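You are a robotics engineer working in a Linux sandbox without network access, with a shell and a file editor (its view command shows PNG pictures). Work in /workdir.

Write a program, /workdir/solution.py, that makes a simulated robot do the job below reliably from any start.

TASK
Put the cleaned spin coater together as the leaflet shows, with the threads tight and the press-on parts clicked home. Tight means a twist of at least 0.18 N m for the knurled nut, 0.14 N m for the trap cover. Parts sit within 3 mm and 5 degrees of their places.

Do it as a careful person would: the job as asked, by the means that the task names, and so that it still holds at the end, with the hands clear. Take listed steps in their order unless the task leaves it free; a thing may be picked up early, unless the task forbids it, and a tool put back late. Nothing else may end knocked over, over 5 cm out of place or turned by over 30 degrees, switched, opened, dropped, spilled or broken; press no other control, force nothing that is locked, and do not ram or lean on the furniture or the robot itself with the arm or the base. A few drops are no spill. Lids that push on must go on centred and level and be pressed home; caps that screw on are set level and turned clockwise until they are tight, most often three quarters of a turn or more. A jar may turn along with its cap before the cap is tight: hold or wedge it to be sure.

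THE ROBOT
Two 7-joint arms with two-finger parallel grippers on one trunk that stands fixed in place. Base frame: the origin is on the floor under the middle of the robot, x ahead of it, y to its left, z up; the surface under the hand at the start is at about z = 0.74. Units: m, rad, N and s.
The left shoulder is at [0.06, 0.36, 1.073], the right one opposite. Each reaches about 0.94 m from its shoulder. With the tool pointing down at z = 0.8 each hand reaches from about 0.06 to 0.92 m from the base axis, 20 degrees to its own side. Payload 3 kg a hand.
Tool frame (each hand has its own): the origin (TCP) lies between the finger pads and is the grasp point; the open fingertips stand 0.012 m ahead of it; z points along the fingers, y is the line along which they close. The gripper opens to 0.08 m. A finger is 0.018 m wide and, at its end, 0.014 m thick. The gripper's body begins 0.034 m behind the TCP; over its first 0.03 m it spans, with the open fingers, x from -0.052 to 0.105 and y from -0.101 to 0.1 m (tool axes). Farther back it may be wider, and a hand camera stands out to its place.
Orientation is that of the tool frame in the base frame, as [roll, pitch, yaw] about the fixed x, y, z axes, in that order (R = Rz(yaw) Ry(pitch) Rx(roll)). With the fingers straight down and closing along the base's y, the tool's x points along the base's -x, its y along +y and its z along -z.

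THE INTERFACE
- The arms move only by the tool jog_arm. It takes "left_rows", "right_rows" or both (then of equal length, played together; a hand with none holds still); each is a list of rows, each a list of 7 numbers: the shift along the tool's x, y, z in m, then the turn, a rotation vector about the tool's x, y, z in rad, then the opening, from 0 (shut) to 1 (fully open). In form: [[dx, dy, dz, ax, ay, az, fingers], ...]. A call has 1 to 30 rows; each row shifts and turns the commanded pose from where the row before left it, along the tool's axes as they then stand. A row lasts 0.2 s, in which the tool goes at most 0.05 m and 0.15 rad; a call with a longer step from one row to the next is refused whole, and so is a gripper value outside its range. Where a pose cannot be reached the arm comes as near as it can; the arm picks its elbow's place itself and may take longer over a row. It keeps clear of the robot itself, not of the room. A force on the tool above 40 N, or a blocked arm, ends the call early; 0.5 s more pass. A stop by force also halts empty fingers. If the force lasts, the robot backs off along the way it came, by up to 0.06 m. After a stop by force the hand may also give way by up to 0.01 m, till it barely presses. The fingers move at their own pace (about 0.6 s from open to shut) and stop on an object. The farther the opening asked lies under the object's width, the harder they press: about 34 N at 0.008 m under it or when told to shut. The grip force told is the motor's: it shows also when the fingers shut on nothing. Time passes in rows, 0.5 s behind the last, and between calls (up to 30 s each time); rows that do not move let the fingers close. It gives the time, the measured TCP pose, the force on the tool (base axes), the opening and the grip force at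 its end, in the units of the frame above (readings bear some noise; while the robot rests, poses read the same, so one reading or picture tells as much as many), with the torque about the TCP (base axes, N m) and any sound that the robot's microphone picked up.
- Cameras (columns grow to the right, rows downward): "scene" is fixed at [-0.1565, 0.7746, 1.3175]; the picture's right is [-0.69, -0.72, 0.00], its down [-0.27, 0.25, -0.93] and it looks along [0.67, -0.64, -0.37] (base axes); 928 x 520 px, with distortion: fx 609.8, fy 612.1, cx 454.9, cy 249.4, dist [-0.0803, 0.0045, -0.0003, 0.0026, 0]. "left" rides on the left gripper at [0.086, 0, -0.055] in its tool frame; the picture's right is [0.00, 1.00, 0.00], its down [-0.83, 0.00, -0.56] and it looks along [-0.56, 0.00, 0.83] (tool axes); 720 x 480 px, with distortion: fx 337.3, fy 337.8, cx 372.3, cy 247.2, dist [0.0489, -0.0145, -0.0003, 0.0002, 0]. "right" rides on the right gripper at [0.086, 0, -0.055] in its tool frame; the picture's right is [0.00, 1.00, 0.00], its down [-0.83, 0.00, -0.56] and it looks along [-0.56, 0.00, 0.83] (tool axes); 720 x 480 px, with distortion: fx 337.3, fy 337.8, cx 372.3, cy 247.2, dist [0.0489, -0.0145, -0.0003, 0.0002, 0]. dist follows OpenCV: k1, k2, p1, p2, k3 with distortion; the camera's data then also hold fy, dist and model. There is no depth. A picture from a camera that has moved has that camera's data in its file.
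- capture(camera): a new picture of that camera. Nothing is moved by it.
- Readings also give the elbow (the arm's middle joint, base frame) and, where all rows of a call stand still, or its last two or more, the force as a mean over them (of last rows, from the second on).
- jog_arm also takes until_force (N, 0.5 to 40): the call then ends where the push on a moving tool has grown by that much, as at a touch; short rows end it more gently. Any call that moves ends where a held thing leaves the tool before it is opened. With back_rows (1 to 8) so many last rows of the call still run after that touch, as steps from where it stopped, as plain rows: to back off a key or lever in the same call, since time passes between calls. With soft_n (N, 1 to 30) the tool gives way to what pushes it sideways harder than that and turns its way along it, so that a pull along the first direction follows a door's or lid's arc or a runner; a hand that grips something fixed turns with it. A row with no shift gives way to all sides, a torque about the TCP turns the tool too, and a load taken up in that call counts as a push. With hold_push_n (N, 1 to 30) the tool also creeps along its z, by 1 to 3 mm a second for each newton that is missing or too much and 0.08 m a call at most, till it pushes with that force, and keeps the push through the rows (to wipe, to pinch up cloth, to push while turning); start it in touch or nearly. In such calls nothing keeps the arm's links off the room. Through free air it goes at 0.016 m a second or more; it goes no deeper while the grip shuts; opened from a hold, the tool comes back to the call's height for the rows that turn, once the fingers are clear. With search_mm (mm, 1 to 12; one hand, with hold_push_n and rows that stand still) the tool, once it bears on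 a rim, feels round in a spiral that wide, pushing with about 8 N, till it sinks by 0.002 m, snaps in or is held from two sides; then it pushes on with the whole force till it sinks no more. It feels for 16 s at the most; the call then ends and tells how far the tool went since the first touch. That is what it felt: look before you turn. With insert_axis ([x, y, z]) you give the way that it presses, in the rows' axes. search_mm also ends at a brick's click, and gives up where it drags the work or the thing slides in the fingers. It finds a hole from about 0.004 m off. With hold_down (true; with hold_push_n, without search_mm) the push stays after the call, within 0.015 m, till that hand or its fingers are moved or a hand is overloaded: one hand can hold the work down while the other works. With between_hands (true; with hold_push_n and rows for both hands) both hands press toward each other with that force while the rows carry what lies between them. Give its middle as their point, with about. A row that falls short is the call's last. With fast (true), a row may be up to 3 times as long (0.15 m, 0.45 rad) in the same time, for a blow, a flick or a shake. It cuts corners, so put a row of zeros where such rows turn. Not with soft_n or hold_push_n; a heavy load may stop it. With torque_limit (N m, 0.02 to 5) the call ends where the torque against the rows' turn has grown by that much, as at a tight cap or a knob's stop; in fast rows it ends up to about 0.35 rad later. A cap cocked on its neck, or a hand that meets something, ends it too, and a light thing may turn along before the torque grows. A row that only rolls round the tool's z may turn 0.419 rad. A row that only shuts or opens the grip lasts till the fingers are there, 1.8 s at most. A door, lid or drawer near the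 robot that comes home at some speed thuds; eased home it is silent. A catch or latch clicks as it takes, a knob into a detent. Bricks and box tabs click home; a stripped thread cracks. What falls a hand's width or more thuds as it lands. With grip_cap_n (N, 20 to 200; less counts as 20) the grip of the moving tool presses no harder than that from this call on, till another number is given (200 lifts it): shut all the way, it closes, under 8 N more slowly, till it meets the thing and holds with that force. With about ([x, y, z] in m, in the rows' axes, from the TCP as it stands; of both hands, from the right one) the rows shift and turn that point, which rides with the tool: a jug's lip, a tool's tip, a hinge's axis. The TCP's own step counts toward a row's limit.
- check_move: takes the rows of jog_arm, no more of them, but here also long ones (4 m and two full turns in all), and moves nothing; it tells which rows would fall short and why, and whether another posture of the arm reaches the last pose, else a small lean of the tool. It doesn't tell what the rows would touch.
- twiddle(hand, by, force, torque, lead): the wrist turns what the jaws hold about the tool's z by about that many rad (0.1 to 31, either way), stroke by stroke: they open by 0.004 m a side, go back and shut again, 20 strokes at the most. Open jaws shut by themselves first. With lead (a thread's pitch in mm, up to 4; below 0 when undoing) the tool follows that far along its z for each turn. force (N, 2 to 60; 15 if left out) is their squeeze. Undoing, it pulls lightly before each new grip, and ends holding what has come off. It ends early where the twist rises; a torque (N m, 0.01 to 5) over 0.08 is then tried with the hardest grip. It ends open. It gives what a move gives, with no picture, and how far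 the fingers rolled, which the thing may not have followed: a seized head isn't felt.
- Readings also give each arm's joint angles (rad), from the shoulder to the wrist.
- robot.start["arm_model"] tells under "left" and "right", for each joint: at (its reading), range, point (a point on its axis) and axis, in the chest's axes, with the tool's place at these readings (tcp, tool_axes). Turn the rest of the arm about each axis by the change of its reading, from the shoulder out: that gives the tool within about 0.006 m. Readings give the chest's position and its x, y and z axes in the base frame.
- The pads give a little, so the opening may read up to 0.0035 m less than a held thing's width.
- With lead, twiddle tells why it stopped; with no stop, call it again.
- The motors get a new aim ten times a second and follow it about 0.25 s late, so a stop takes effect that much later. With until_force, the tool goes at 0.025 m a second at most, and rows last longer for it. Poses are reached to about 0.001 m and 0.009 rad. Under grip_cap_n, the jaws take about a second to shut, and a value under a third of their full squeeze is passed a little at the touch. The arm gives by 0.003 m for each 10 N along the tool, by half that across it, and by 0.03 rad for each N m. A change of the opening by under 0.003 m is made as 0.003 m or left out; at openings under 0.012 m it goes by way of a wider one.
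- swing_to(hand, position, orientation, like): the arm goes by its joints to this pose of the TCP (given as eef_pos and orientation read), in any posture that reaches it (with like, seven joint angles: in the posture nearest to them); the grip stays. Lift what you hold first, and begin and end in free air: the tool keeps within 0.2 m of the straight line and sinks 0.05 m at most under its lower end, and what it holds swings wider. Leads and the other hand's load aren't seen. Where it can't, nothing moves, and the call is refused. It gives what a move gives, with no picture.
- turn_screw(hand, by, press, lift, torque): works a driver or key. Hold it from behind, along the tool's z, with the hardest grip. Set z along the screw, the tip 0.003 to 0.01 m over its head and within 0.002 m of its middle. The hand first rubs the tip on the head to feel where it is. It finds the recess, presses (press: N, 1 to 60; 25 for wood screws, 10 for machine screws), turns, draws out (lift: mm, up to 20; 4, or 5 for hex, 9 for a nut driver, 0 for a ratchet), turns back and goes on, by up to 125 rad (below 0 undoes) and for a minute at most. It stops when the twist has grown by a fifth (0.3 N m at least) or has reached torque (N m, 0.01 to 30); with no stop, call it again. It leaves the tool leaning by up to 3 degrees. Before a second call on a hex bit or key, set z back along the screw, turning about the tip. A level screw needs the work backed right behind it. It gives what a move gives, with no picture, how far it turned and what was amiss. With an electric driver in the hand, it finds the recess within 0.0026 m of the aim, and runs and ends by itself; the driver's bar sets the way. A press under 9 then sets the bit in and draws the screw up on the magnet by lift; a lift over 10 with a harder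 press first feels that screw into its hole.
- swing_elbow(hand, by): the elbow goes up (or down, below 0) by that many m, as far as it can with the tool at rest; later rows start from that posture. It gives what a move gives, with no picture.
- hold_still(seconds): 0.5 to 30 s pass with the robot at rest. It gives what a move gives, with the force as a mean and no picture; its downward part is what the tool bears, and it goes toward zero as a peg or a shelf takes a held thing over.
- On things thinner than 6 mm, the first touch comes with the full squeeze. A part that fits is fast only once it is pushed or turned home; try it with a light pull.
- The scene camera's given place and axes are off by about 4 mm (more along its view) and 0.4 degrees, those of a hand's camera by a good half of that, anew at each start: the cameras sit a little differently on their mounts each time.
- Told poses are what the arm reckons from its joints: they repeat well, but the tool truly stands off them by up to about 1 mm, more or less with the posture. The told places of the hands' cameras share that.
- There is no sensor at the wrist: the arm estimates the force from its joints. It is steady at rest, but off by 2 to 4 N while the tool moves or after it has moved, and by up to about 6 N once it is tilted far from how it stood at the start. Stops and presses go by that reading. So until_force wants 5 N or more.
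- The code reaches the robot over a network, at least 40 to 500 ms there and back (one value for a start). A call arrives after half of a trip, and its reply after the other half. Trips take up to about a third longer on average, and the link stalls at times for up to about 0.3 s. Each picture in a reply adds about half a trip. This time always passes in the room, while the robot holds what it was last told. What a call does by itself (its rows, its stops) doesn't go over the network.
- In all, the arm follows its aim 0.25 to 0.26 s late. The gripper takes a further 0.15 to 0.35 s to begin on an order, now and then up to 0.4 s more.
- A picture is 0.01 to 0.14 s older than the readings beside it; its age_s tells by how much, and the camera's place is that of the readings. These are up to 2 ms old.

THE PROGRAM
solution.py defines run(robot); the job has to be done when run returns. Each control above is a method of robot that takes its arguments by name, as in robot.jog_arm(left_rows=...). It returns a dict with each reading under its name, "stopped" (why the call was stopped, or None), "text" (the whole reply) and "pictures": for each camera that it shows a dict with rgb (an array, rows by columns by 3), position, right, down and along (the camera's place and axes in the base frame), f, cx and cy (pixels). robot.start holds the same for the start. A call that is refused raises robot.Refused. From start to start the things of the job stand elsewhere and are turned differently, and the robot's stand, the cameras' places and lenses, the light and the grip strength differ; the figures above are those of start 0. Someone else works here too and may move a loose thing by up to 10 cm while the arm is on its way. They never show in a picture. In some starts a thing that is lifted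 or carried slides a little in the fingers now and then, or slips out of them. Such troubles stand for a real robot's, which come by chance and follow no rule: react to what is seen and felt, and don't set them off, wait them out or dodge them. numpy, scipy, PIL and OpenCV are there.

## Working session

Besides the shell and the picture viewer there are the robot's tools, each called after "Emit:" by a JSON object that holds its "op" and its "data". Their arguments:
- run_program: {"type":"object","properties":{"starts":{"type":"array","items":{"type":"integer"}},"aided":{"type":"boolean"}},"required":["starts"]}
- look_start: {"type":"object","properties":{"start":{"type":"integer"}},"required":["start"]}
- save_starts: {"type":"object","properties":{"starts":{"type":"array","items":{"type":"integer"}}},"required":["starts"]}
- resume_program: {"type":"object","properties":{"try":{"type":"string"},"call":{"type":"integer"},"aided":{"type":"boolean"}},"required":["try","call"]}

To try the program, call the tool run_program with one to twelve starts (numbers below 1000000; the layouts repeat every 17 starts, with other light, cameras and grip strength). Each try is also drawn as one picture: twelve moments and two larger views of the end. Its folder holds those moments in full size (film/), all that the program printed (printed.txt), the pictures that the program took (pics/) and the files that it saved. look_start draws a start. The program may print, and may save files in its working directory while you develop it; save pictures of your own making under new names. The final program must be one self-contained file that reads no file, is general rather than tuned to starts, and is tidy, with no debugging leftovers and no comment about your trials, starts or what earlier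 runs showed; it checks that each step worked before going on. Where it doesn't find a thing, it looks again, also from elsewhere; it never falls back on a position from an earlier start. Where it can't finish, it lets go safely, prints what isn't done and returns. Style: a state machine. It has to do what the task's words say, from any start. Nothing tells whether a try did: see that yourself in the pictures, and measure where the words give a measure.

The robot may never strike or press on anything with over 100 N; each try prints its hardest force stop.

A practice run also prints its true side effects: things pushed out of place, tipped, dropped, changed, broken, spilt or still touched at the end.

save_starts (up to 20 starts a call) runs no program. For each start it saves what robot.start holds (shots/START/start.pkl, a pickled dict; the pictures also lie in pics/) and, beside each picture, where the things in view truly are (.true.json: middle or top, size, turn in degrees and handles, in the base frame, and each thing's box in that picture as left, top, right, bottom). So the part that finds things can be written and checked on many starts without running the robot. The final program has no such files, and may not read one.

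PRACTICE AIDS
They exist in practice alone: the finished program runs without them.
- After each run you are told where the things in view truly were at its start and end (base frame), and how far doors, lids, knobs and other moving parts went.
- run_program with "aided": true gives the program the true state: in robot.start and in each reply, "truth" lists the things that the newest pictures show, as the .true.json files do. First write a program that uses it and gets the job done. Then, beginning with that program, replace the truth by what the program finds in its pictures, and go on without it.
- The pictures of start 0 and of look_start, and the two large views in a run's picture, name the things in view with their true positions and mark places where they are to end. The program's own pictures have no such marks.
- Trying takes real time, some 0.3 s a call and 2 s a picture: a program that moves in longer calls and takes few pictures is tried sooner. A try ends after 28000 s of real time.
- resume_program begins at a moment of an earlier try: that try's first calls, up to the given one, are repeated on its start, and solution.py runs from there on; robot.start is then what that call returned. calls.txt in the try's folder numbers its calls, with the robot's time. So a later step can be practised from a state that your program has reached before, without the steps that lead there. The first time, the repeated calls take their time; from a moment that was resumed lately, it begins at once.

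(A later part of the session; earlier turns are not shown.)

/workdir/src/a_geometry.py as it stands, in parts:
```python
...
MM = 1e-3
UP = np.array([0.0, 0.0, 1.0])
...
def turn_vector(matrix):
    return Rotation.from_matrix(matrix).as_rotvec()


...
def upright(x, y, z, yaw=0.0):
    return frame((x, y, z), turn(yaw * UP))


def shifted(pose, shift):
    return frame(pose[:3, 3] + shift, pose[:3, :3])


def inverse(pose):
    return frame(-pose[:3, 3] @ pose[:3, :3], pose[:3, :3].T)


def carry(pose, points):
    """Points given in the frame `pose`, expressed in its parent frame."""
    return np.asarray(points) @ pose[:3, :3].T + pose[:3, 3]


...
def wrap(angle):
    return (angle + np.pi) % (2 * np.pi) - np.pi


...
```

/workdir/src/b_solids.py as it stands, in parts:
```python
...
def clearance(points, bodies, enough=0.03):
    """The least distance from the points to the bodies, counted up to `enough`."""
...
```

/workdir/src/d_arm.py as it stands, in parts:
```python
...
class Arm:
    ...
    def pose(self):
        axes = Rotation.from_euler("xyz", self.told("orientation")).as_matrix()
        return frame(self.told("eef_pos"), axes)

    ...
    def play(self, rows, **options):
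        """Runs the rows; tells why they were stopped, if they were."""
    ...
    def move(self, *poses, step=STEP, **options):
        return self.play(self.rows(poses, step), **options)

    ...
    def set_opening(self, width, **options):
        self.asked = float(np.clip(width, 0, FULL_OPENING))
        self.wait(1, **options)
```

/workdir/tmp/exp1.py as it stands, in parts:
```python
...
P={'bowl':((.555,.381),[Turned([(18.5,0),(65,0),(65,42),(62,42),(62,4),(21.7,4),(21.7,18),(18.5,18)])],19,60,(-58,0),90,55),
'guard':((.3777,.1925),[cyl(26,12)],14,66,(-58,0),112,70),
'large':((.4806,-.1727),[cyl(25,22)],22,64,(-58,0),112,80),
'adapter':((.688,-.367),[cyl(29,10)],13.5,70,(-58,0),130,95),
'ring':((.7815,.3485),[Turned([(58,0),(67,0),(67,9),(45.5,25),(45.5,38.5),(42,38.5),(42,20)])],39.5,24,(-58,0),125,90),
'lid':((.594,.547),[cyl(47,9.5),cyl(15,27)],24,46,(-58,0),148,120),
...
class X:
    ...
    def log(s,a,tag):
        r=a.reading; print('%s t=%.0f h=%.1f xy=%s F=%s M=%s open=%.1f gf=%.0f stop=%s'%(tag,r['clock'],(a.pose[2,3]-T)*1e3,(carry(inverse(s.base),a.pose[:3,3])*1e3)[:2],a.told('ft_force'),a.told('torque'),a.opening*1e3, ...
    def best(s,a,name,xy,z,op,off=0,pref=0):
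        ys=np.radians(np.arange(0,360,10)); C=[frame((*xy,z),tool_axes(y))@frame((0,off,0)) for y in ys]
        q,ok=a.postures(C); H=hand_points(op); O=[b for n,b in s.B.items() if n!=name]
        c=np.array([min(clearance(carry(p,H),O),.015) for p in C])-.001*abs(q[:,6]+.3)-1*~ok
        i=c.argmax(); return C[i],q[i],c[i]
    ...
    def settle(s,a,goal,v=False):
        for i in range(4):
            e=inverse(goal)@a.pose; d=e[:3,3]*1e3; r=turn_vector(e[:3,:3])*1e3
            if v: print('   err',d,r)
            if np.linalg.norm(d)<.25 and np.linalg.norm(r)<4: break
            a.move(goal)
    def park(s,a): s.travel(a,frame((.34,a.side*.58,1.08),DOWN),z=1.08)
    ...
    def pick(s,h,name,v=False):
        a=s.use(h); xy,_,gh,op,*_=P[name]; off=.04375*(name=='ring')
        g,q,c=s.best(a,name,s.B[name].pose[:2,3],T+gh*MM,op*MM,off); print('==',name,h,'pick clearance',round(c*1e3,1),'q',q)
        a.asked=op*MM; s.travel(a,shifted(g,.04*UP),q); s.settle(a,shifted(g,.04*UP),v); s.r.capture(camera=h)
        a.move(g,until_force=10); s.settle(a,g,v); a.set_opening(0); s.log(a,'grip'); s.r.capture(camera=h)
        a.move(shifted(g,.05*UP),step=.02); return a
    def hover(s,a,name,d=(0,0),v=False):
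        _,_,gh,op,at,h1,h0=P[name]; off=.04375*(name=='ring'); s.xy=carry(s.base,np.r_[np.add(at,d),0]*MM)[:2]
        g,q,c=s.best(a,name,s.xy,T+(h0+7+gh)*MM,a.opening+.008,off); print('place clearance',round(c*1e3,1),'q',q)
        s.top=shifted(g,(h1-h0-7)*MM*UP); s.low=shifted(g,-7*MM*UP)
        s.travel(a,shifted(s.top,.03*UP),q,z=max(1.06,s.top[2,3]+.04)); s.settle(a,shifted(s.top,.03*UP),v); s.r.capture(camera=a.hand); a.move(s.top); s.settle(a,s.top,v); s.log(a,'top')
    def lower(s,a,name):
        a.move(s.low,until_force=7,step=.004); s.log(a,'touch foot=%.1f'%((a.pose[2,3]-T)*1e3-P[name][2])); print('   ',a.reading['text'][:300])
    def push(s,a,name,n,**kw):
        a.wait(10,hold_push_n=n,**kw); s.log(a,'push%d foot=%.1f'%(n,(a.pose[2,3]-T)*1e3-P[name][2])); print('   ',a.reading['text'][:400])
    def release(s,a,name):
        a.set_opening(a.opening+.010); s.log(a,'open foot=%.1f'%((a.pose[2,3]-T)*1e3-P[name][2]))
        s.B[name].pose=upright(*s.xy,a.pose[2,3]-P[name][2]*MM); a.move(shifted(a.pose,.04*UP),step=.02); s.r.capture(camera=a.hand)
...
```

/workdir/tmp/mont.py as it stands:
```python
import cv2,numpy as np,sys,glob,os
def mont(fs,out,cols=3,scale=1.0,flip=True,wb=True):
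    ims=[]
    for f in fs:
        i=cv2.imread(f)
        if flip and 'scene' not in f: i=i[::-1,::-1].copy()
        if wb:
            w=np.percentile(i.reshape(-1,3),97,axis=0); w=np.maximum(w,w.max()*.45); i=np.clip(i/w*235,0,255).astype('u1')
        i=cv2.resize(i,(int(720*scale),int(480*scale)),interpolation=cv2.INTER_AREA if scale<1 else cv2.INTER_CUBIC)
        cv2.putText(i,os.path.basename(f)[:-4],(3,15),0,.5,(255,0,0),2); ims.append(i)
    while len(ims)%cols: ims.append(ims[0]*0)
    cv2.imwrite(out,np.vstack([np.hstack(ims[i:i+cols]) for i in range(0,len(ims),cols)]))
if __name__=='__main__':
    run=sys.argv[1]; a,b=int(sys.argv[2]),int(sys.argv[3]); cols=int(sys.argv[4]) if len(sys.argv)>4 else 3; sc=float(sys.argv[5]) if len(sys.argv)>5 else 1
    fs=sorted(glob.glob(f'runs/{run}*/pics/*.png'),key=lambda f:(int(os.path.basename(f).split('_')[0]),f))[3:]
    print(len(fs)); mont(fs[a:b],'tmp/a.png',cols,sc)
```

```bash
cd /workdir; grep -E "^(==|place|grip|top|touch|push|open|   err|TRAVEL)" runs/008_start9/printed.txt | python3 -c "
import sys,re
for l in sys.stdin:
    h=re.search(r\"'heard': '[^']*'\",l); k=re.search(r\"'stopped in row[^:]*: .{30}\",l)
    print(l.split('{')[0].strip().replace('stop=None',''), h.group(0) if h else '', k.group(0)[:30] if k else '')
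" | cut -c1-150
```

```text
== bowl left pick clearance 14.4 q [-0.04  0.49 -0.    2.37 -0.    0.28 -0.91]  
err [-0.24 -0.33 -0.6 ] [3.59 0.   1.93]  
err [-0.69  0.2   0.9 ] [-3.59 -5.   -0.08]  
err [ 0.55 -0.19 -0.2 ] [-2.59  7.   -0.06]  
err [-0.15 -0.13 -0.1 ] [ 3.59 -2.   -0.07]  
err [-0.19  0.23  0.1 ] [-3.59 -4.   -0.08]  
err [-0.04  0.36  0.  ] [ 3.59  5.   -0.08]  
err [ 0.45 -0.54 -0.2 ] [-5.59  0.   -0.07]  
err [-0.09  0.58 -0.3 ] [-5.59  2.   -0.07]  
grip t=22 h=18.3 xy=[-238.1   -11.92] F=[1.5 0.1 0.9] M=[-0.03  0.16 -0.1 ] open=42.8 gf=43   
place clearance 6.9 q [ 0.3   0.41 -0.    2.25 -0.    0.48 -0.23]  
err [-0.37 -0.25 -0.9 ] [ 1.62 -6.99  9.  ]  
err [ 0.95 -0.55 -0.3 ] [ 0.62  7.   -7.01]  
err [0.29 0.3  0.5 ] [-5.59 -2.01  3.99]  
err [-0.39 -0.47 -0.3 ] [ 1.57 -7.01 -7.  ]  
err [-0.94 -0.03 -0.8 ] [ 1.6 -5.   2. ]  
err [0.16 0.48 0.9 ] [-5.6   2.99  2.  ]  
err [-0.33  0.42 -0.1 ] [ 1.58 -4.01 -7.  ]  
err [ 0.43 -0.25  0.8 ] [8.59 4.   0.98]  
top t=38 h=109.5 xy=[-57.73  -0.61] F=[-0.4  0.1 -1.7] M=[ 0.03 -0.03  0.03] open=42.8 gf=43   
touch foot=62.5 t=40 h=81.5 xy=[-57.71  -0.11] F=[ 0.6  0.  -0.8] M=[-0.09  0.06  0.03] open=42.8 gf=44 stop=stopped in row 9 (left hand): the force o
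push10 foot=61.4 t=43 h=80.4 xy=[-57.19   0.26] F=[-2.9  0.4  8.7] M=[ 0.32  0.06 -0.07] open=42.8 gf=43   
push25 foot=61.1 t=46 h=80.1 xy=[-57.18   0.36] F=[-6.5  1.7 22. ] M=[-0.05  0.27  0.01] open=42.8 gf=44   
open foot=60.8 t=48 h=79.8 xy=[-57.34   1.17] F=[ 0.8 -0.4 -0.2] M=[ 0.07 -0.01 -0.02] open=52.9 gf=0   
== guard left pick clearance 14.9 q [ 0.49  0.34 -0.    2.79 -0.    0.01 -0.39]  
err [ 1.33  0.59 -0.2 ] [3.59 2.   1.92]  
err [-0.46  0.4  -0.2 ] [-5.59 -3.01  1.92]  
err [ 0.03 -0.5   0.2 ] [3.59 0.   1.93]  
err [ 0.03 -0.5   0.3 ] [3.59 0.   1.93]  
err [-0.02 -0.28  1.  ] [-0.6  -2.   -3.07]  
err [ 0.36  0.04 -0.1 ] [-0.6  -4.   -3.07]  
err [-0.04  0.36  0.1 ] [2.59 5.   2.92]  
err [-0.49  0.11 -0.2 ] [2.59 5.   2.92]  
grip t=68 h=14.4 xy=[ -58.23 -199.13] F=[0.3 0.1 0.1] M=[-0.02 -0.01 -0.1 ] open=50.8 gf=44   
place clearance 7.7 q [ 0.3   0.38 -0.    2.26 -0.    0.5  -0.23]  
err [-0.99 -0.12  0.4 ] [-0.59 -0.    1.99]  
err [-0.33  0.42  0.6 ] [-0.6   2.    2.99]  
err [ 0.58  0.01 -0.8 ] [ 4.59 -3.01 -3.  ]  
err [ 0.4  -0.11  0.4 ] [ 3.59 -2.01 -3.  ]  
err [ 0.36 -0.78 -0.1 ] [-3.59  2.01 -3.  ]  
err [-0.22  0.01  0.3 ] [ 2.59 -1.   -3.  ]  
err [-0.22  0.01  0.2 ] [ 2.59 -1.   -3.  ]  
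err [ 0.07 -0.27 -0.3 ] [-3.6   3.99  6.  ]  
top t=83 h=125.8 xy=[-58.5    0.02] F=[ 0.9 -0.5  0.4] M=[ 0.02  0.07 -0.09] open=50.8 gf=43   
touch foot=86.7 t=86 h=100.7 xy=[-57.88   0.39] F=[ 0.7 -0.7  0.6] M=[0.02 0.12 0.02] open=50.8 gf=43 stop=stopped in row 9 (left hand): the force on 
push10 foot=86.2 t=89 h=100.2 xy=[-57.81  -0.11] F=[-4.3 -1.6  9.9] M=[ 0.01  0.24 -0.03] open=50.8 gf=43   
push25 foot=75.5 t=92 h=89.5 xy=[-57.61  -0.12] F=[-8.8  0.9 21. ] M=[-0.3   0.25  0.12] open=50.8 gf=43   
open foot=75.3 t=94 h=89.3 xy=[-57.81  -0.11] F=[-0.2 -0.4  1.2] M=[0.05 0.07 0.04] open=60.8 gf=0   
== large left pick clearance 14.5 q [ 0.9   0.84 -0.    1.64 -0.    0.66 -0.84]  
grip t=114 h=22.1 xy=[ 311.84 -114.7 ] F=[0.4 0.  1. ] M=[ 0.07 -0.01 -0.03] open=48.4 gf=43   
place clearance 10.4 q [ 0.3   0.34 -0.    2.26 -0.    0.54 -0.23]  
top t=131 h=134.0 xy=[-57.59   0.28] F=[ 0.7 -0.4 -1.1] M=[ 0.04 -0.01  0.01] open=48.4 gf=43   
touch foot=97.4 t=133 h=119.4 xy=[-57.28   0.47] F=[-0.4 -0.1  1.3] M=[0.07 0.03 0.  ] open=48.2 gf=43 stop=stopped in row 6 (left hand): the force on
push10 foot=97.1 t=136 h=119.1 xy=[-57.18   0.46] F=[-3.4  0.6  9.2] M=[0.17 0.03 0.03] open=48.2 gf=42   
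push25 foot=95.7 t=138 h=117.7 xy=[-56.8    0.04] F=[-9.1  1.6 24.2] M=[0.18 0.16 0.05] open=48.2 gf=43  'heard': 'snap' 
open foot=95.6 t=141 h=117.6 xy=[-56.9    0.05] F=[ 1.1 -0.8  0. ] M=[ 0.15  0.08 -0.02] open=58.3 gf=0   
== adapter right pick clearance 14.9 q [-0.01  0.74 -0.    1.87 -0.    0.53 -0.36]  
grip t=165 h=13.3 xy=[515.28  83.8 ] F=[ 0.8  0.7 -0.6] M=[-0.21  0.1   0.18] open=55.6 gf=43   
place clearance 6.8 q [ 0.83  0.94  0.    1.18 -0.    1.02 -0.22]  
top t=183 h=143.3 xy=[-58.09   0.3 ] F=[-0.2  0.5 -0.3] M=[-0.13 -0.03  0.14] open=55.6 gf=42   
touch foot=114.8 t=185 h=128.3 xy=[-57.82  -0.41] F=[0.6 0.5 0.5] M=[-0.08  0.08  0.12] open=55.6 gf=42 stop=stopped in row 6 (right hand): the force 
push10 foot=114.8 t=188 h=128.3 xy=[-58.11  -0.19] F=[-1.9 -1.9  8.8] M=[-0.28  0.25  0.17] open=55.6 gf=43   
push25 foot=113.8 t=191 h=127.3 xy=[-58.22  -0.39] F=[-8.1 -8.8 24.4] M=[-0.3   0.11  0.22] open=55.6 gf=42   
open foot=114.1 t=193 h=127.6 xy=[-58.21  -0.29] F=[-0.1  1.3  0.8] M=[-0.22 -0.05  0.14] open=65.5 gf=0   
== ring left pick clearance 14.9 q [-0.04  0.95 -0.    1.37 -0.    0.82 -0.22]  
grip t=222 h=39.3 xy=[-237.66  222.14] F=[ 1.4 -0.5  0.2] M=[ 0.11  0.11 -0.07] open=3.2 gf=43   
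place clearance 0.4 q [ 0.22  0.31 -0.    2.22 -0.    0.62 -0.3 ]  
top t=239 h=164.1 xy=[-95.38  23.75] F=[ 0.5 -1.  -0.2] M=[ 0.18 -0.08 -0.04] open=3.2 gf=43   
touch foot=97.9 t=242 h=137.4 xy=[-94.69  23.62] F=[ 0.3 -0.4  0.3] M=[0.03 0.04 0.01] open=3.2 gf=42 stop=stopped in row 9 (left hand): the force on 
push10 foot=97.8 t=244 h=137.3 xy=[-94.49  23.71] F=[-0.7  0.8 11. ] M=[0.21 0.31 0.03] open=3.2 gf=43   
push12 foot=97.8 t=247 h=137.3 xy=[-94.49  23.71] F=[-1.4  1.  13. ] M=[0.21 0.32 0.02] open=3.2 gf=43   
open foot=97.7 t=249 h=137.2 xy=[-94.49  23.61] F=[ 0.2 -0.2 -0.1] M=[0.06 0.07 0.05] open=13.3 gf=0   
== lid left pick clearance 15.0 q [-0.34  0.6  -0.    2.13 -0.    0.42 -0.34]  
grip t=269 h=23.9 xy=[-402.1    34.95] F=[ 1.2  0.2 -0.4] M=[-0.01  0.11 -0.08] open=28.4 gf=43   
place clearance 9.0 q [ 0.3   0.25 -0.    2.26 -0.    0.63 -0.23]  
top t=286 h=172.2 xy=[-58.48   0.32] F=[ 0.4 -1.6  1.2] M=[0.15 0.   0.08] open=28.4 gf=43   
touch foot=131.0 t=288 h=155.0 xy=[-57.62  -0.42] F=[ 0.7 -0.2  0.5] M=[ 0.01 -0.03  0.08] open=28.4 gf=44 stop=stopped in row 7 (left hand): the forc
push10 foot=130.9 t=291 h=154.9 xy=[-57.3    0.07] F=[-0.1 -1.  10.4] M=[0.29 0.01 0.04] open=28.3 gf=43   
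push15 foot=130.9 t=294 h=154.9 xy=[-57.29   0.27] F=[-1.3 -0.1 14.4] M=[-0.04  0.11 -0.15] open=28.3 gf=43   
open foot=130.8 t=295 h=154.8 xy=[-57.29   0.27] F=[ 0.  -0.9 -0.4] M=[ 0.14 -0.03  0.  ] open=38.2 gf=0   
== knob left pick clearance 13.0 q [ 0.34  1.01 -0.    1.33 -0.    0.8  -2.28]  
grip t=317 h=15.5 xy=[ 36.38 169.29] F=[-0.8 -0.2  0.2] M=[0.01 0.01 0.02] open=22.9 gf=43   
place clearance 3.3 q [ 0.62  0.46 -0.    2.16 -0.    0.52  0.27]  
top t=337 h=97.7 xy=[109.35 -66.55] F=[ 0.9 -1.2  0.3] M=[0.19 0.03 0.01] open=22.7 gf=43   
touch foot=65.9 t=339 h=81.9 xy=[110.26 -66.3 ] F=[1.  0.6 3.1] M=[-0.02  0.01 -0.02] open=22.7 gf=43 stop=stopped in row 6 (left hand): the force on 
push10 foot=65.7 t=342 h=81.7 xy=[110.36 -66.3 ] F=[-0.6  0.2 10.7] M=[-0.03 -0.04 -0.02] open=22.7 gf=43   
push25 foot=64.6 t=345 h=80.6 xy=[110.54 -66.71] F=[-5.8  3.7 24.1] M=[-0.01 -0.04  0.  ] open=22.7 gf=43  'heard': 'snap' 
open foot=64.5 t=347 h=80.5 xy=[110.53 -66.91] F=[0.8 0.2 1.9] M=[0.04 0.   0.01] open=32.8 gf=0   
== jar left pick clearance 12.9 q [ 0.74  0.72 -0.    1.84 -0.    0.58  1.79]  
grip t=369 h=31.9 xy=[210.96 -58.51] F=[0.3 0.4 0.9] M=[-0.04  0.03 -0.01] open=39.1 gf=43   
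place clearance 7.0 q [ 0.57  0.52 -0.    2.   -0.    0.62 -0.31]  
top t=388 h=114.3 xy=[107.93 -11.72] F=[ 0.2 -1.3 -0.1] M=[ 0.18 -0.03 -0.03] open=39.1 gf=43   
touch foot=62.8 t=390 h=94.8 xy=[110.19 -12.53] F=[ 0.4 -2.8  1.2] M=[-0.07  0.03  0.11] open=39.1 gf=43 stop=stopped in row 7 (left hand): the force 
push10 foot=62.7 t=393 h=94.7 xy=[110.4  -12.24] F=[-3.4 -2.   9.3] M=[0.02 0.04 0.17] open=39.1 gf=43   
push25 foot=62.9 t=396 h=94.9 xy=[110.61 -12.15] F=[-5.  -1.2 23.9] M=[ 0.18 -0.07  0.09] open=39.1 gf=43   
open foot=62.8 t=397 h=94.8 xy=[110.4  -12.34] F=[ 0.5 -0.5  1.1] M=[0.16 0.03 0.07] open=49.0 gf=0   
== bronze right pick clearance 14.9 q [ 0.13  0.28 -0.    2.91 -0.   -0.05 -0.22]  
grip t=419 h=19.8 xy=[ 453.32 -224.95] F=[-1.1 -0.3  0.3] M=[-0.05 -0.11  0.16] open=17.1 gf=43   
place clearance 2.7 q [ 0.6   0.78 -0.    1.55 -0.    0.81 -0.62]  
top t=436 h=112.3 xy=[109.85  58.27] F=[-0.7  0.1 -0.6] M=[-0.27 -0.1   0.14] open=17.1 gf=43   
touch foot=85.3 t=438 h=105.3 xy=[110.12  57.76] F=[-0.2  0.5 -0.4] M=[-0.17  0.    0.21] open=17.1 gf=43 stop=stopped in row 4 (right hand): the forc
push10 foot=72.5 t=441 h=92.5 xy=[109.93  57.97] F=[-1.2  0.4 -1.4] M=[-0.26  0.    0.14] open=17.1 gf=43   
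push25 foot=71.0 t=444 h=91.0 xy=[109.63  57.98] F=[-10.6  -6.9  24. ] M=[-0.19  0.28  0.22] open=17.1 gf=43   
open foot=71.0 t=446 h=91.0 xy=[109.83  57.97] F=[-0.3  0.9 -1.6] M=[-0.29 -0.04  0.18] open=27.2 gf=0   
== cap right pick clearance 14.5 q [ 0.41  0.63 -0.    2.1  -0.    0.41 -0.81]  
grip t=465 h=13.9 xy=[277.73  -9.71] F=[-0.6 -0.6 -0.2] M=[-0.1  -0.11  0.15] open=34.6 gf=43   
place clearance 4.9 q [ 0.66  0.57 -0.    1.84 -0.    0.73 -0.22]  
top t=481 h=133.5 xy=[108.92 -11.77] F=[-1.6  0.6 -1. ] M=[-0.21 -0.16  0.17] open=34.6 gf=42   
touch foot=111.5 t=483 h=125.0 xy=[109.52 -11.8 ] F=[-2.3  0.6 -0.5] M=[-0.13 -0.18  0.15] open=34.6 gf=43 stop=stopped in row 5 (right hand): the for
push10 foot=105.7 t=485 h=119.2 xy=[109.05 -11.27] F=[-2.1  0.2  8.6] M=[-0.19 -0.17  0.19] open=34.6 gf=43   
push25 foot=104.4 t=488 h=117.9 xy=[108.47 -10.84] F=[-7.5 -3.8 24.6] M=[-0.25 -0.09  0.24] open=34.6 gf=43  'heard': 'snap' 
open foot=104.6 t=490 h=118.1 xy=[108.66 -11.05] F=[-1.3  0.3 -1.1] M=[-0.22 -0.16  0.2 ] open=44.6 gf=0   
```

View /workdir/runs/008_start9/film.png

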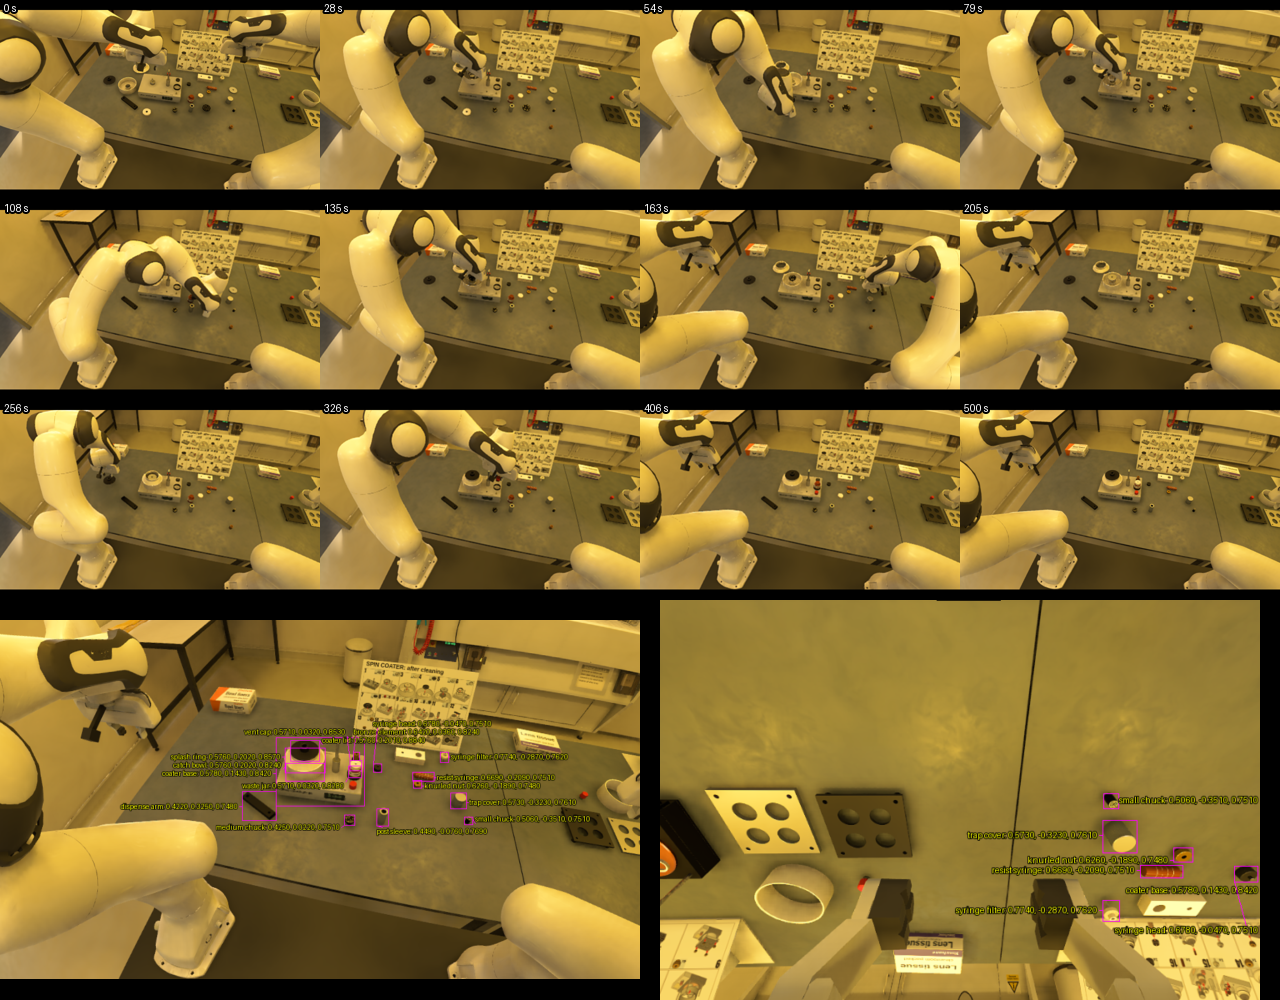

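```bash
cd /workdir
python3 - <<'E'
s=open('tmp/exp1.py').read()
s=s.replace("""{k:v for k,v in r.items() if k not in s.r.start and 'pict' not in k})""","""{k:v for k,v in r.items() if k not in s.r.start and 'pict' not in k and 'mean' not in k and 'allow' not in k and 'stopped in' not in k})""")
s=s.replace("; print('   ',a.reading['text'][:300])","").replace("; print('   ',a.reading['text'][:400])","").replace("r['stopped'])","str(r['stopped'])[:150])")
s=s.replace("""        for i in range(4):
            e=inverse(goal)@a.pose; d=e[:3,3]*1e3; r=turn_vector(e[:3,:3])*1e3
            if v: print('   err',d,r)
            if np.linalg.norm(d)<.25 and np.linalg.norm(r)<4: break
            a.move(goal)""","""        e=inverse(goal)@a.pose; d=e[:3,3]*1e3; r=turn_vector(e[:3,:3])*1e3
        if v: print('   err',d,r)""")
s=s.replace("a.move(s.top); s.settle","a.move(shifted(s.top,.015*UP)); s.settle(a,shifted(s.top,.015*UP),v); a.move(s.top); s.settle")
s+='''    def placed(s,**k):
        for n,h in k.items(): s.B[n].pose=upright(*carry(s.base,np.r_[P[n][4],0]*MM)[:2],T+h*MM)
'''
open('tmp/exp1.py','w').write(s)
E
cat > tmp/run1.py <<'E'
def run(robot):
    x=X(robot); x.placed(bowl=62,guard=75.3,large=95.6,adapter=114.5,ring=97.8,lid=131,knob=64.5,jar=62.8,bronze=71,cap=104.5)
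    a=x.pick('right','cover',True); x.hover(a,'cover',v=True); x.lower(a,'cover'); x.push(a,'cover',8)
    # post bearing in tool frame
    post=carry(x.base,(.047,0,0)); bearing=lambda: wrap(np.arctan2(*carry(inverse(a.pose),post)[1::-1])-np.pi)
    print('post bearing',bearing())
    for k in range(7):
        back=bearing()-.8
        if k or back<-.2:
            a.set_opening(.045); a.play([[0,0,0,0,0,back/5]]*5); a.set_opening(0); x.log(a,'regrip')
        print('post bearing',bearing())
        st=a.play([[0,0,0,0,0,.1]]*16,hold_push_n=5,torque_limit=.22); x.log(a,'stroke foot=%.1f'%((a.pose[2,3]-T)*1e3-38))
        if st and bearing()>-.6: print('post bearing',bearing()); break
    x.release(a,'cover')
    a=x.pick('right','small',True); x.hover(a,'small',(2.5,0),v=True); x.lower(a,'small'); x.push(a,'small',15,search_mm=5); x.release(a,'small')
    a=x.pick('left','medium',True); x.hover(a,'medium',(0,1.5),v=True); x.lower(a,'medium'); x.push(a,'medium',15,search_mm=5);x.push(a,'medium',25); x.release(a,'medium')
    a=x.pick('left','sleeve',True); x.hover(a,'sleeve',v=True); x.lower(a,'sleeve'); x.push(a,'sleeve',15); x.release(a,'sleeve')
    x.park(a)
E
cat src/a_geometry.py src/b_solids.py src/d_arm.py tmp/exp1.py tmp/run1.py > solution.py; python3 -c "import solution"; tail -2 runs/008_start9/calls.txt
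```

```text
314 492.9 s check_move
315 499.7 s jog_arm
```

Emit:
{"op": "resume_program", "data": {"try": "008_start9", "call": 315}}

```text
start 9: the program crashed; ended at 526 s after 14 calls; force stops 0; side effects: none; picture: runs/009_start9/film.png
truly, at the start (base frame, m): coater base middle [0.578, 0.143, 0.842], turned -87.0 degrees; catch bowl middle [0.555, 0.381, 0.761], turned -90.0 degrees; spindle guard middle [0.377, 0.192, 0.746], turned -5.0 degrees; fragment adapter middle [0.688, -0.367, 0.745], turned -125.0 degrees; splash ring middle [0.781, 0.348, 0.759], turned -104.0 degrees; coater lid middle [0.594, 0.547, 0.753], turned -77.0 degrees; post sleeve middle [0.449, -0.076, 0.769], turned -3.0 degrees; dispense arm middle [0.422, 0.325, 0.748], turned 62.0 degrees; syringe filter middle [0.774, -0.287, 0.762], turned -78.0 degrees; bronze element middle [0.376, -0.32, 0.752], turned 34.0 degrees; waste jar middle [0.531, -0.07, 0.765], turned -52.0 degrees; medium chuck middle [0.425, 0.022, 0.751], turned -135.0 degrees; small chuck middle [0.506, -0.351, 0.751], turned -126.0 degrees; large chuck middle [0.481, -0.173, 0.751], turned 30.0 degrees; knurled nut middle [0.626, -0.189, 0.748], turned -175.0 degrees; resist syringe middle [0.669, -0.209, 0.751], turned 87.0 degrees
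truly, at the end (base frame, m): coater base middle [0.578, 0.143, 0.842], turned -87.0 degrees; catch bowl middle [0.576, 0.202, 0.824], turned -70.0 degrees; spindle guard middle [0.576, 0.201, 0.821], turned 15.0 degrees; splash ring middle [0.576, 0.202, 0.857], turned -124.0 degrees; coater lid middle [0.576, 0.201, 0.884], turned -105.0 degrees; post sleeve middle [0.449, -0.076, 0.769], turned -3.0 degrees; dispense arm middle [0.422, 0.325, 0.748], turned 62.0 degrees; syringe filter middle [0.774, -0.287, 0.762], turned -78.0 degrees; waste jar middle [0.571, 0.032, 0.828], turned -162.0 degrees; medium chuck middle [0.425, 0.022, 0.751], turned -135.0 degrees; small chuck middle [0.506, -0.351, 0.751], turned -126.0 degrees; large chuck middle [0.575, 0.201, 0.847], turned 99.0 degrees; knurled nut middle [0.626, -0.189, 0.748], turned -175.0 degrees; resist syringe middle [0.669, -0.209, 0.751], turned 87.0 degrees; syringe head middle [0.678, -0.047, 0.751], turned 13.0 degrees; trap cover middle [0.641, 0.036, 0.829], turned 43.0 degrees
== cover right pick clearance 15.0 q [ 0.07  0.47 -0.    2.32 -0.    0.35 -0.28]
   err [ 0.76  1.13 -0.3 ] [ 0.6   7.   -1.53]
   err [0.82 0.09 0.8 ] [ 0.59 -2.   -1.53]
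grip t=509 h=37.3 xy=[465.95 -30.13] F=[-0.9  0.1 -0.4] M=[-0.12 -0.09  0.17] open=35.5 gf=43 stop=None {}
place clearance 12.1 q [ 0.6   0.76  0.    1.55 -0.    0.83  0.42]
   err [-2.23 -0.94 -2.7 ] [-6.59  1.99  1.95]
   err [-0.01  0.27  0.5 ] [3.59 4.   1.93]
   err [-0.15 -0.67  0.3 ] [ 3.6  -5.    1.95]
top t=518 h=137.7 xy=[110.65  58.23] F=[-0.2 -0.2 -1. ] M=[-0.14 -0.07  0.13] open=35.5 gf=43 stop=None {}
touch foot=71.4 t=521 h=109.4 xy=[109.25  58.3 ] F=[-2.  -0.1 -0.1] M=[-0.11 -0.15  0.17] open=35.5 gf=43 stop=stopped in row 10 (right hand): the force on the tool changed by as much as was asked; the commanded pose now lies on the row's line, as far along as  {}
push8 foot=71.1 t=524 h=109.1 xy=[108.97  58.81] F=[-2.  -0.7  7.7] M=[-0.19 -0.08  0.15] open=35.3 gf=43 stop=None {}
post bearing -2.215712719178471
Traceback (most recent call last):
  File "solution.py", line 445, in run
    a.set_opening(.045); a.play([[0,0,0,0,0,back/5]]*5); a.set_opening(0); x.log(a,'regrip')
                         ~~~~~~^^^^^^^^^^^^^^^^^^^^^^^^
  File "solution.py", line 346, in play
    self.reading = self.robot.jog_arm(**{f"{self.hand}_rows": rows[first:first + 30]},
                   ~~~~~~~~~~~~~~~~~~^^^^^^^^^^^^^^^^^^^^^^^^^^^^^^^^^^^^^^^^^^^^^^^^^
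Refused: row 1 steps farther than a row can; nothing moved
```

```bash
cd /workdir; python3 - <<'E'
s=open('tmp/exp1.py').read()
s=s.replace("c=np.array([min(clearance(carry(p,H),O),.015) for p in C])","c=np.array([min(clearance(carry(p,H),O),.015)-(pref(p) if pref else 0) for p in C])")
s=s.replace("def hover(s,a,name,d=(0,0),v=False):","def hover(s,a,name,d=(0,0),v=False,pref=0):").replace("a.opening+.008,off)","a.opening+.008,off,pref)")
open('tmp/exp1.py','w').write(s)
s=open('tmp/run1.py').read()
s=s.replace("a=x.pick('right','cover',True); x.hover(a,'cover',v=True)","post=carry(x.base,(.047,0,0)); a=x.pick('right','cover',True); x.hover(a,'cover',v=True,pref=lambda p:abs(wrap(np.arctan2(*carry(inverse(p),post)[1::-1])-np.pi-.8)))")
open('tmp/run1.py','w').write(s)
E
cat src/a_geometry.py src/b_solids.py src/d_arm.py tmp/exp1.py tmp/run1.py > solution.py; python3 -c "import solution"
```

```text
(no output)
```

Emit:
{"op": "resume_program", "data": {"try": "008_start9", "call": 315}}

```text
start 9: the program ran to its end; ended at 712 s after 90 calls; force stops 1, the hardest at 45 N; side effects: none; picture: runs/010_start9/film.png
truly, at the start (base frame, m): coater base middle [0.578, 0.143, 0.842], turned -87.0 degrees; catch bowl middle [0.555, 0.381, 0.761], turned -90.0 degrees; spindle guard middle [0.377, 0.192, 0.746], turned -5.0 degrees; fragment adapter middle [0.688, -0.367, 0.745], turned -125.0 degrees; splash ring middle [0.781, 0.348, 0.759], turned -104.0 degrees; coater lid middle [0.594, 0.547, 0.753], turned -77.0 degrees; post sleeve middle [0.449, -0.076, 0.769], turned -3.0 degrees; dispense arm middle [0.422, 0.325, 0.748], turned 62.0 degrees; syringe filter middle [0.774, -0.287, 0.762], turned -78.0 degrees; bronze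 element middle [0.376, -0.32, 0.752], turned 34.0 degrees; waste jar middle [0.531, -0.07, 0.765], turned -52.0 degrees; medium chuck middle [0.425, 0.022, 0.751], turned -135.0 degrees; small chuck middle [0.506, -0.351, 0.751], turned -126.0 degrees; large chuck middle [0.481, -0.173, 0.751], turned 30.0 degrees; knurled nut middle [0.626, -0.189, 0.748], turned -175.0 degrees; resist syringe middle [0.669, -0.209, 0.751], turned 87.0 degrees
truly, at the end (base frame, m): coater base middle [0.578, 0.143, 0.842], turned -87.0 degrees; catch bowl middle [0.576, 0.202, 0.824], turned -70.0 degrees; fragment adapter middle [0.576, 0.201, 0.857], turned -85.0 degrees; splash ring middle [0.576, 0.202, 0.857], turned -124.0 degrees; coater lid middle [0.576, 0.201, 0.884], turned -105.0 degrees; post sleeve middle [0.581, 0.096, 0.882], turned 32.0 degrees; dispense arm middle [0.422, 0.325, 0.748], turned 62.0 degrees; syringe filter middle [0.774, -0.287, 0.762], turned -78.0 degrees; waste jar middle [0.571, 0.032, 0.828], turned -162.0 degrees; medium chuck middle [0.643, 0.099, 0.814], turned 166.0 degrees; small chuck middle [0.52, 0.093, 0.814], turned -83.0 degrees; knurled nut middle [0.626, -0.189, 0.748], turned -175.0 degrees; resist syringe middle [0.669, -0.209, 0.751], turned 87.0 degrees; syringe head middle [0.678, -0.047, 0.751], turned 13.0 degrees; trap cover middle [0.641, 0.036, 0.826], turned -68.0 degrees; vent cap middle [0.571, 0.032, 0.853], turned 163.0 degrees
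83 -0.2 ] [-0.6  -5.   -1.47]
   err [-1.27  0.43 -0.8 ] [ 0.6  -3.    5.53]
   err [ 0.67  0.79 -0.1 ] [ 5.6   4.99 -3.49]
top t=661 h=104.1 xy=[46.01 61.19] F=[ 0.6 -0.7  0.4] M=[0.11 0.1  0.05] open=30.4 gf=42 stop=None {'stops so far': '1, the hardest at 45 N'}
touch foot=62.5 t=663 h=84.5 xy=[47.76 62.11] F=[ 1.4 -0.5  2.2] M=[-0.05  0.08  0.06] open=30.4 gf=43 stop=stopped in row 7 (left hand): the force on the tool changed by as much as was asked; the commanded pose now lies on the row's line, as far along as th {'stops so far': '1, the hardest at 45 N'}
push15 foot=62.5 t=670 h=84.5 xy=[47.76 62.01] F=[ 0.  -1.   0.8] M=[ 0.07 -0.02 -0.02] open=30.4 gf=43 stop=stopped in row 10 (left hand): it sank and bears again, or is held from two sides; the commanded pose is now the measured one {'the left tool went since the first touch': [-0.0001, 0.0, 0.0], 'stops so far': '1, the hardest at 45 N'}
push25 foot=62.4 t=672 h=84.4 xy=[48.28 62.58] F=[-7.7  2.6 24.7] M=[ 0.    0.16 -0.03] open=30.4 gf=43 stop=None {'stops so far': '1, the hardest at 45 N'}
open foot=63.1 t=675 h=85.1 xy=[47.7  62.91] F=[0.4 1.2 2.2] M=[-0.11  0.05 -0.06] open=40.3 gf=0 stop=None {'stops so far': '1, the hardest at 45 N'}
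== sleeve left pick clearance 14.9 q [ 0.84  0.57 -0.    2.07 -0.    0.5  -0.38]
   err [ 0.14 -0.38 -1.4 ] [3.59 3.   1.86]
   err [-0.33  1.48  0.  ] [ 5.59 -5.   -0.12]
grip t=686 h=50.3 xy=[ 212.79 -139.8 ] F=[-0.7 -0.1  0.4] M=[ 0.26 -0.07  0.05] open=23.8 gf=43 stop=None {'stops so far': '1, the hardest at 45 N'}
place clearance -3.3 q [ 0.47  0.33 -0.    2.09 -0.    0.72 -0.23]
   err [ 0.65  0.73 -0.6 ] [ 0.41 -3.   -1.54]
   err [-0.39 -0.36  0.4 ] [-0.59 -2.    0.46]
   err [0.05 0.32 0.1 ] [-0.59  6.   -0.54]
top t=694 h=257.9 xy=[46.73  0.18] F=[ 1.   0.5 -0.7] M=[-0.01  0.07  0.09] open=23.8 gf=42 stop=None {'stops so far': '1, the hardest at 45 N'}
touch foot=119.6 t=700 h=169.6 xy=[47.53  0.05] F=[ 0.4 -0.8  1.1] M=[0.12 0.16 0.01] open=23.8 gf=43 stop=stopped in row 24 (left hand): the force on the tool changed by as much as was asked; the commanded pose now lies on the row's line, as far along as t {'stops so far': '1, the hardest at 45 N'}
push15 foot=119.6 t=703 h=169.6 xy=[47.74  0.33] F=[-4.9  0.7 15.3] M=[-0.01  0.02 -0.04] open=23.8 gf=43 stop=None {'stops so far': '1, the hardest at 45 N'}
open foot=119.6 t=705 h=169.6 xy=[47.64  0.24] F=[0.6 0.5 0.2] M=[0.01 0.1  0.03] open=33.8 gf=0 stop=None {'stops so far': '1, the hardest at 45 N'}
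```

```bash
cd /workdir; head -42 runs/010_start9/printed.txt | sed -e "s/'stops so far': '1, the hardest at 45 N'//" -e 's/stop=None {}//' | cut -c1-260; ls runs/010_start9/pics | grep png | tr '\n' ' '; tail -3 runs/010_start9/calls.txt
```

```text
== cover right pick clearance 15.0 q [ 0.07  0.47 -0.    2.32 -0.    0.35 -0.28]
   err [ 0.43  0.58 -0.4 ] [-1.6   5.    1.48]
   err [1.06 0.6  0.7 ] [-1.6   5.    3.48]
grip t=509 h=37.8 xy=[465.55 -30.11] F=[-0.6  0.  -0.4] M=[-0.06 -0.06  0.2 ] open=35.5 gf=43 
place clearance -11.6 q [ 0.6   0.76  0.    1.55 -0.    0.83 -2.54]
   err [ 0.06 -0.77 -1.  ] [1.59 2.   4.  ]
   err [0.56 0.23 0.8 ] [ 1.59 -0.   -3.  ]
   err [0.26 0.43 0.4 ] [ 1.59 -0.   -3.  ]
top t=525 h=137.6 xy=[110.45  58.24] F=[-0.6  0.2 -0.1] M=[-0.14 -0.09  0.2 ] open=35.3 gf=43 
touch foot=67.7 t=528 h=105.7 xy=[110.62  57.73] F=[-1.7 -0.4 -0.9] M=[-0.14 -0.25  0.11] open=35.3 gf=44 stop=stopped in row 10 (right hand): the force on the tool changed by as much as was asked; the commanded pose now lies on the row's line, as far along as
push8 foot=67.7 t=531 h=105.7 xy=[110.52  57.74] F=[-4.6 -2.6  6.7] M=[-0.16 -0.19  0.15] open=35.3 gf=43 
post bearing 0.7928457359769139
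post bearing 0.7928457359769139
stroke foot=67.2 t=535 h=105.2 xy=[111.27  56.7 ] F=[-3.6 -3.5  4.2] M=[-0.21  0.16  0.18] open=35.3 gf=44 
regrip t=540 h=103.7 xy=[110.72  57.63] F=[-0.9 -0.9 -0.7] M=[-0.05 -0.16  0.21] open=36.2 gf=43 
post bearing 0.7794643976300062
stroke foot=65.6 t=544 h=103.6 xy=[111.08  56.81] F=[-7.1 -5.6  5.3] M=[ 0.08 -0.15  0.32] open=36.2 gf=42 
regrip t=550 h=101.1 xy=[110.62  57.63] F=[-1.2 -3.1 -0.1] M=[-0.19  0.02  0.1 ] open=36.2 gf=43 
post bearing 0.7810120392089495
stroke foot=62.5 t=556 h=100.5 xy=[111.19  57.  ] F=[-5.6 -6.1  5.2] M=[-0.05 -0.23  0.16] open=35.6 gf=41 
regrip t=561 h=98.1 xy=[110.5   57.24] F=[-4.2 -2.6  0.8] M=[-0.1  -0.08  0.08] open=36.7 gf=43 
post bearing 0.7981004696898042
stroke foot=59.7 t=567 h=97.7 xy=[110.88  56.82] F=[-4.9 -2.1  4.3] M=[-0.23  0.21  0.09] open=36.7 gf=43 
regrip t=572 h=95.2 xy=[110.61  57.53] F=[-1.5  0.2  0.3] M=[-0.07 -0.21  0.05] open=36.5 gf=43 
post bearing 0.7874675451281012
stroke foot=56.8 t=578 h=94.8 xy=[111.09  57.01] F=[-8.6 -4.9  4.8] M=[-0.11 -0.29  0.22] open=36.4 gf=43 
regrip t=584 h=94.2 xy=[110.51  57.54] F=[-1.6  0.3  0.3] M=[-0.13 -0.17  0.08] open=36.4 gf=44 
post bearing 0.7960179820404374
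stroke foot=55.8 t=590 h=93.8 xy=[110.79  57.02] F=[-6.5 -2.9  5.1] M=[-0.1   0.17  0.25] open=36.4 gf=43 
regrip t=595 h=91.4 xy=[110.34  58.05] F=[-1.3  0.  -1. ] M=[-0.09 -0.18  0.11] open=36.7 gf=43 
post bearing 0.7835364292454052
stroke foot=52.9 t=600 h=90.9 xy=[111.58  56.88] F=[-4.8 -3.9  5.1] M=[-0.16  0.19  0.07] open=36.7 gf=43 
open foot=53.0 t=601 h=91.0 xy=[111.58  56.88] F=[-0.2  1.   0.5] M=[-0.25 -0.05  0.08] open=46.6 gf=0 
== small right pick clearance 15.0 q [ 0.02  0.42 -0.    2.53 -0.    0.19 -0.33]
   err [-0.89 -1.07 -0.3 ] [ 5.58 -3.02 -5.52]
   err [-0.34 -0.23  0.2 ] [-1.59 -3.   -0.53]
grip t=613 h=19.8 xy=[490.72 -96.92] F=[-1.7  0.1  0.6] M=[-0.17 -0.12  0.12] open=13.9 gf=43 
place clearance -0.8 q [ 0.77  0.64 -0.    1.84 -0.    0.67 -0.27]
   err [-0.79 -0.56  0.  ] [-0.41 -0.    0.6 ]
   err [-0.25  0.17 -0.3 ] [-0.59  2.   -1.39]
   err [-0.82 -0.42  0.4 ] [ 0.41  2.   -0.4 ]
top t=623 h=101.6 xy=[ 49.04 -59.2 ] F=[-0.1  1.5  0.2] M=[-0.35 -0.07  0.09] open=13.9 gf=43 
361_right.png 364_right.png 369_right.png 403_right.png 405_right.png 409_right.png 412_right.png 419_right.png 424_left.png 427_left.png 430_left.png 438_left.png 441_left.png 444_left.png 447_left.png 454_left.png 403 705.9 s jog_arm
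404 706.2 s capture
405 712.1 s jog_arm
```

```bash
cd /workdir; sed -n 43,54p runs/010_start9/printed.txt | sed -e "s/'stops so far': '1, the hardest at 45 N'/S1/" -e 's/stop=None {}//' | cut -c1-330; python3 - <<'E'
import sys; sys.path.insert(0,'tmp')
from mont import mont
import glob
fs=[glob.glob(f'runs/010_start9/pics/{i:03d}_*.png')[0] for i in (369,403,412,419,447,454)]
mont(fs,'tmp/b.png',2,1.0)
E
```

```text
touch foot=74.1 t=625 h=94.1 xy=[ 48.8  -59.99] F=[-0.8  0.2 -0.5] M=[-0.11 -0.12  0.01] open=13.9 gf=43 stop=stopped in row 5 (right hand): the force on the tool changed by as much as was asked; the commanded pose now lies on the row's line, as far along as t {}
push15 foot=70.5 t=628 h=90.5 xy=[ 48.93 -61.4 ] F=[-2.6  0.1  0. ] M=[-0.09  0.01  0.16] open=14.0 gf=44 stop=stopped in row 10 (right hand): the force on the tool passed its limit at 45 N (the readings are from after the stop); the commanded pose is now the m {'the right tool went since the first touch': [-0.0011, 0.0, -0.0029
open foot=70.5 t=630 h=90.5 xy=[ 48.83 -61.39] F=[-1.1  0.4 -0.7] M=[-0.11 -0.04  0.18] open=23.9 gf=0 stop=None {S1}
== medium left pick clearance 11.3 q [ 0.75  0.49 -0.    2.37 -0.    0.29  1.44]
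   err [ 0.06 -0.08 -0.3 ] [ 5.59 -2.   -1.46]
   err [-0.65 -0.16 -0.1 ] [-3.59  0.   -0.46]
grip t=651 h=21.7 xy=[ 113.05 -158.65] F=[1.4 0.5 1.1] M=[0.03 0.31 0.04] open=30.4 gf=43 stop=None {S1}
place clearance 4.3 q [ 0.42  0.61 -0.    1.87 -0.    0.66  0.07]
   err [ 0.56 -1.83 -0.2 ] [-0.6  -5.   -1.47]
   err [-1.27  0.43 -0.8 ] [ 0.6  -3.    5.53]
   err [ 0.67  0.79 -0.1 ] [ 5.6   4.99 -3.49]
top t=661 h=104.1 xy=[46.01 61.19] F=[ 0.6 -0.7  0.4] M=[0.11 0.1  0.05] open=30.4 gf=42 stop=None {S1}
```

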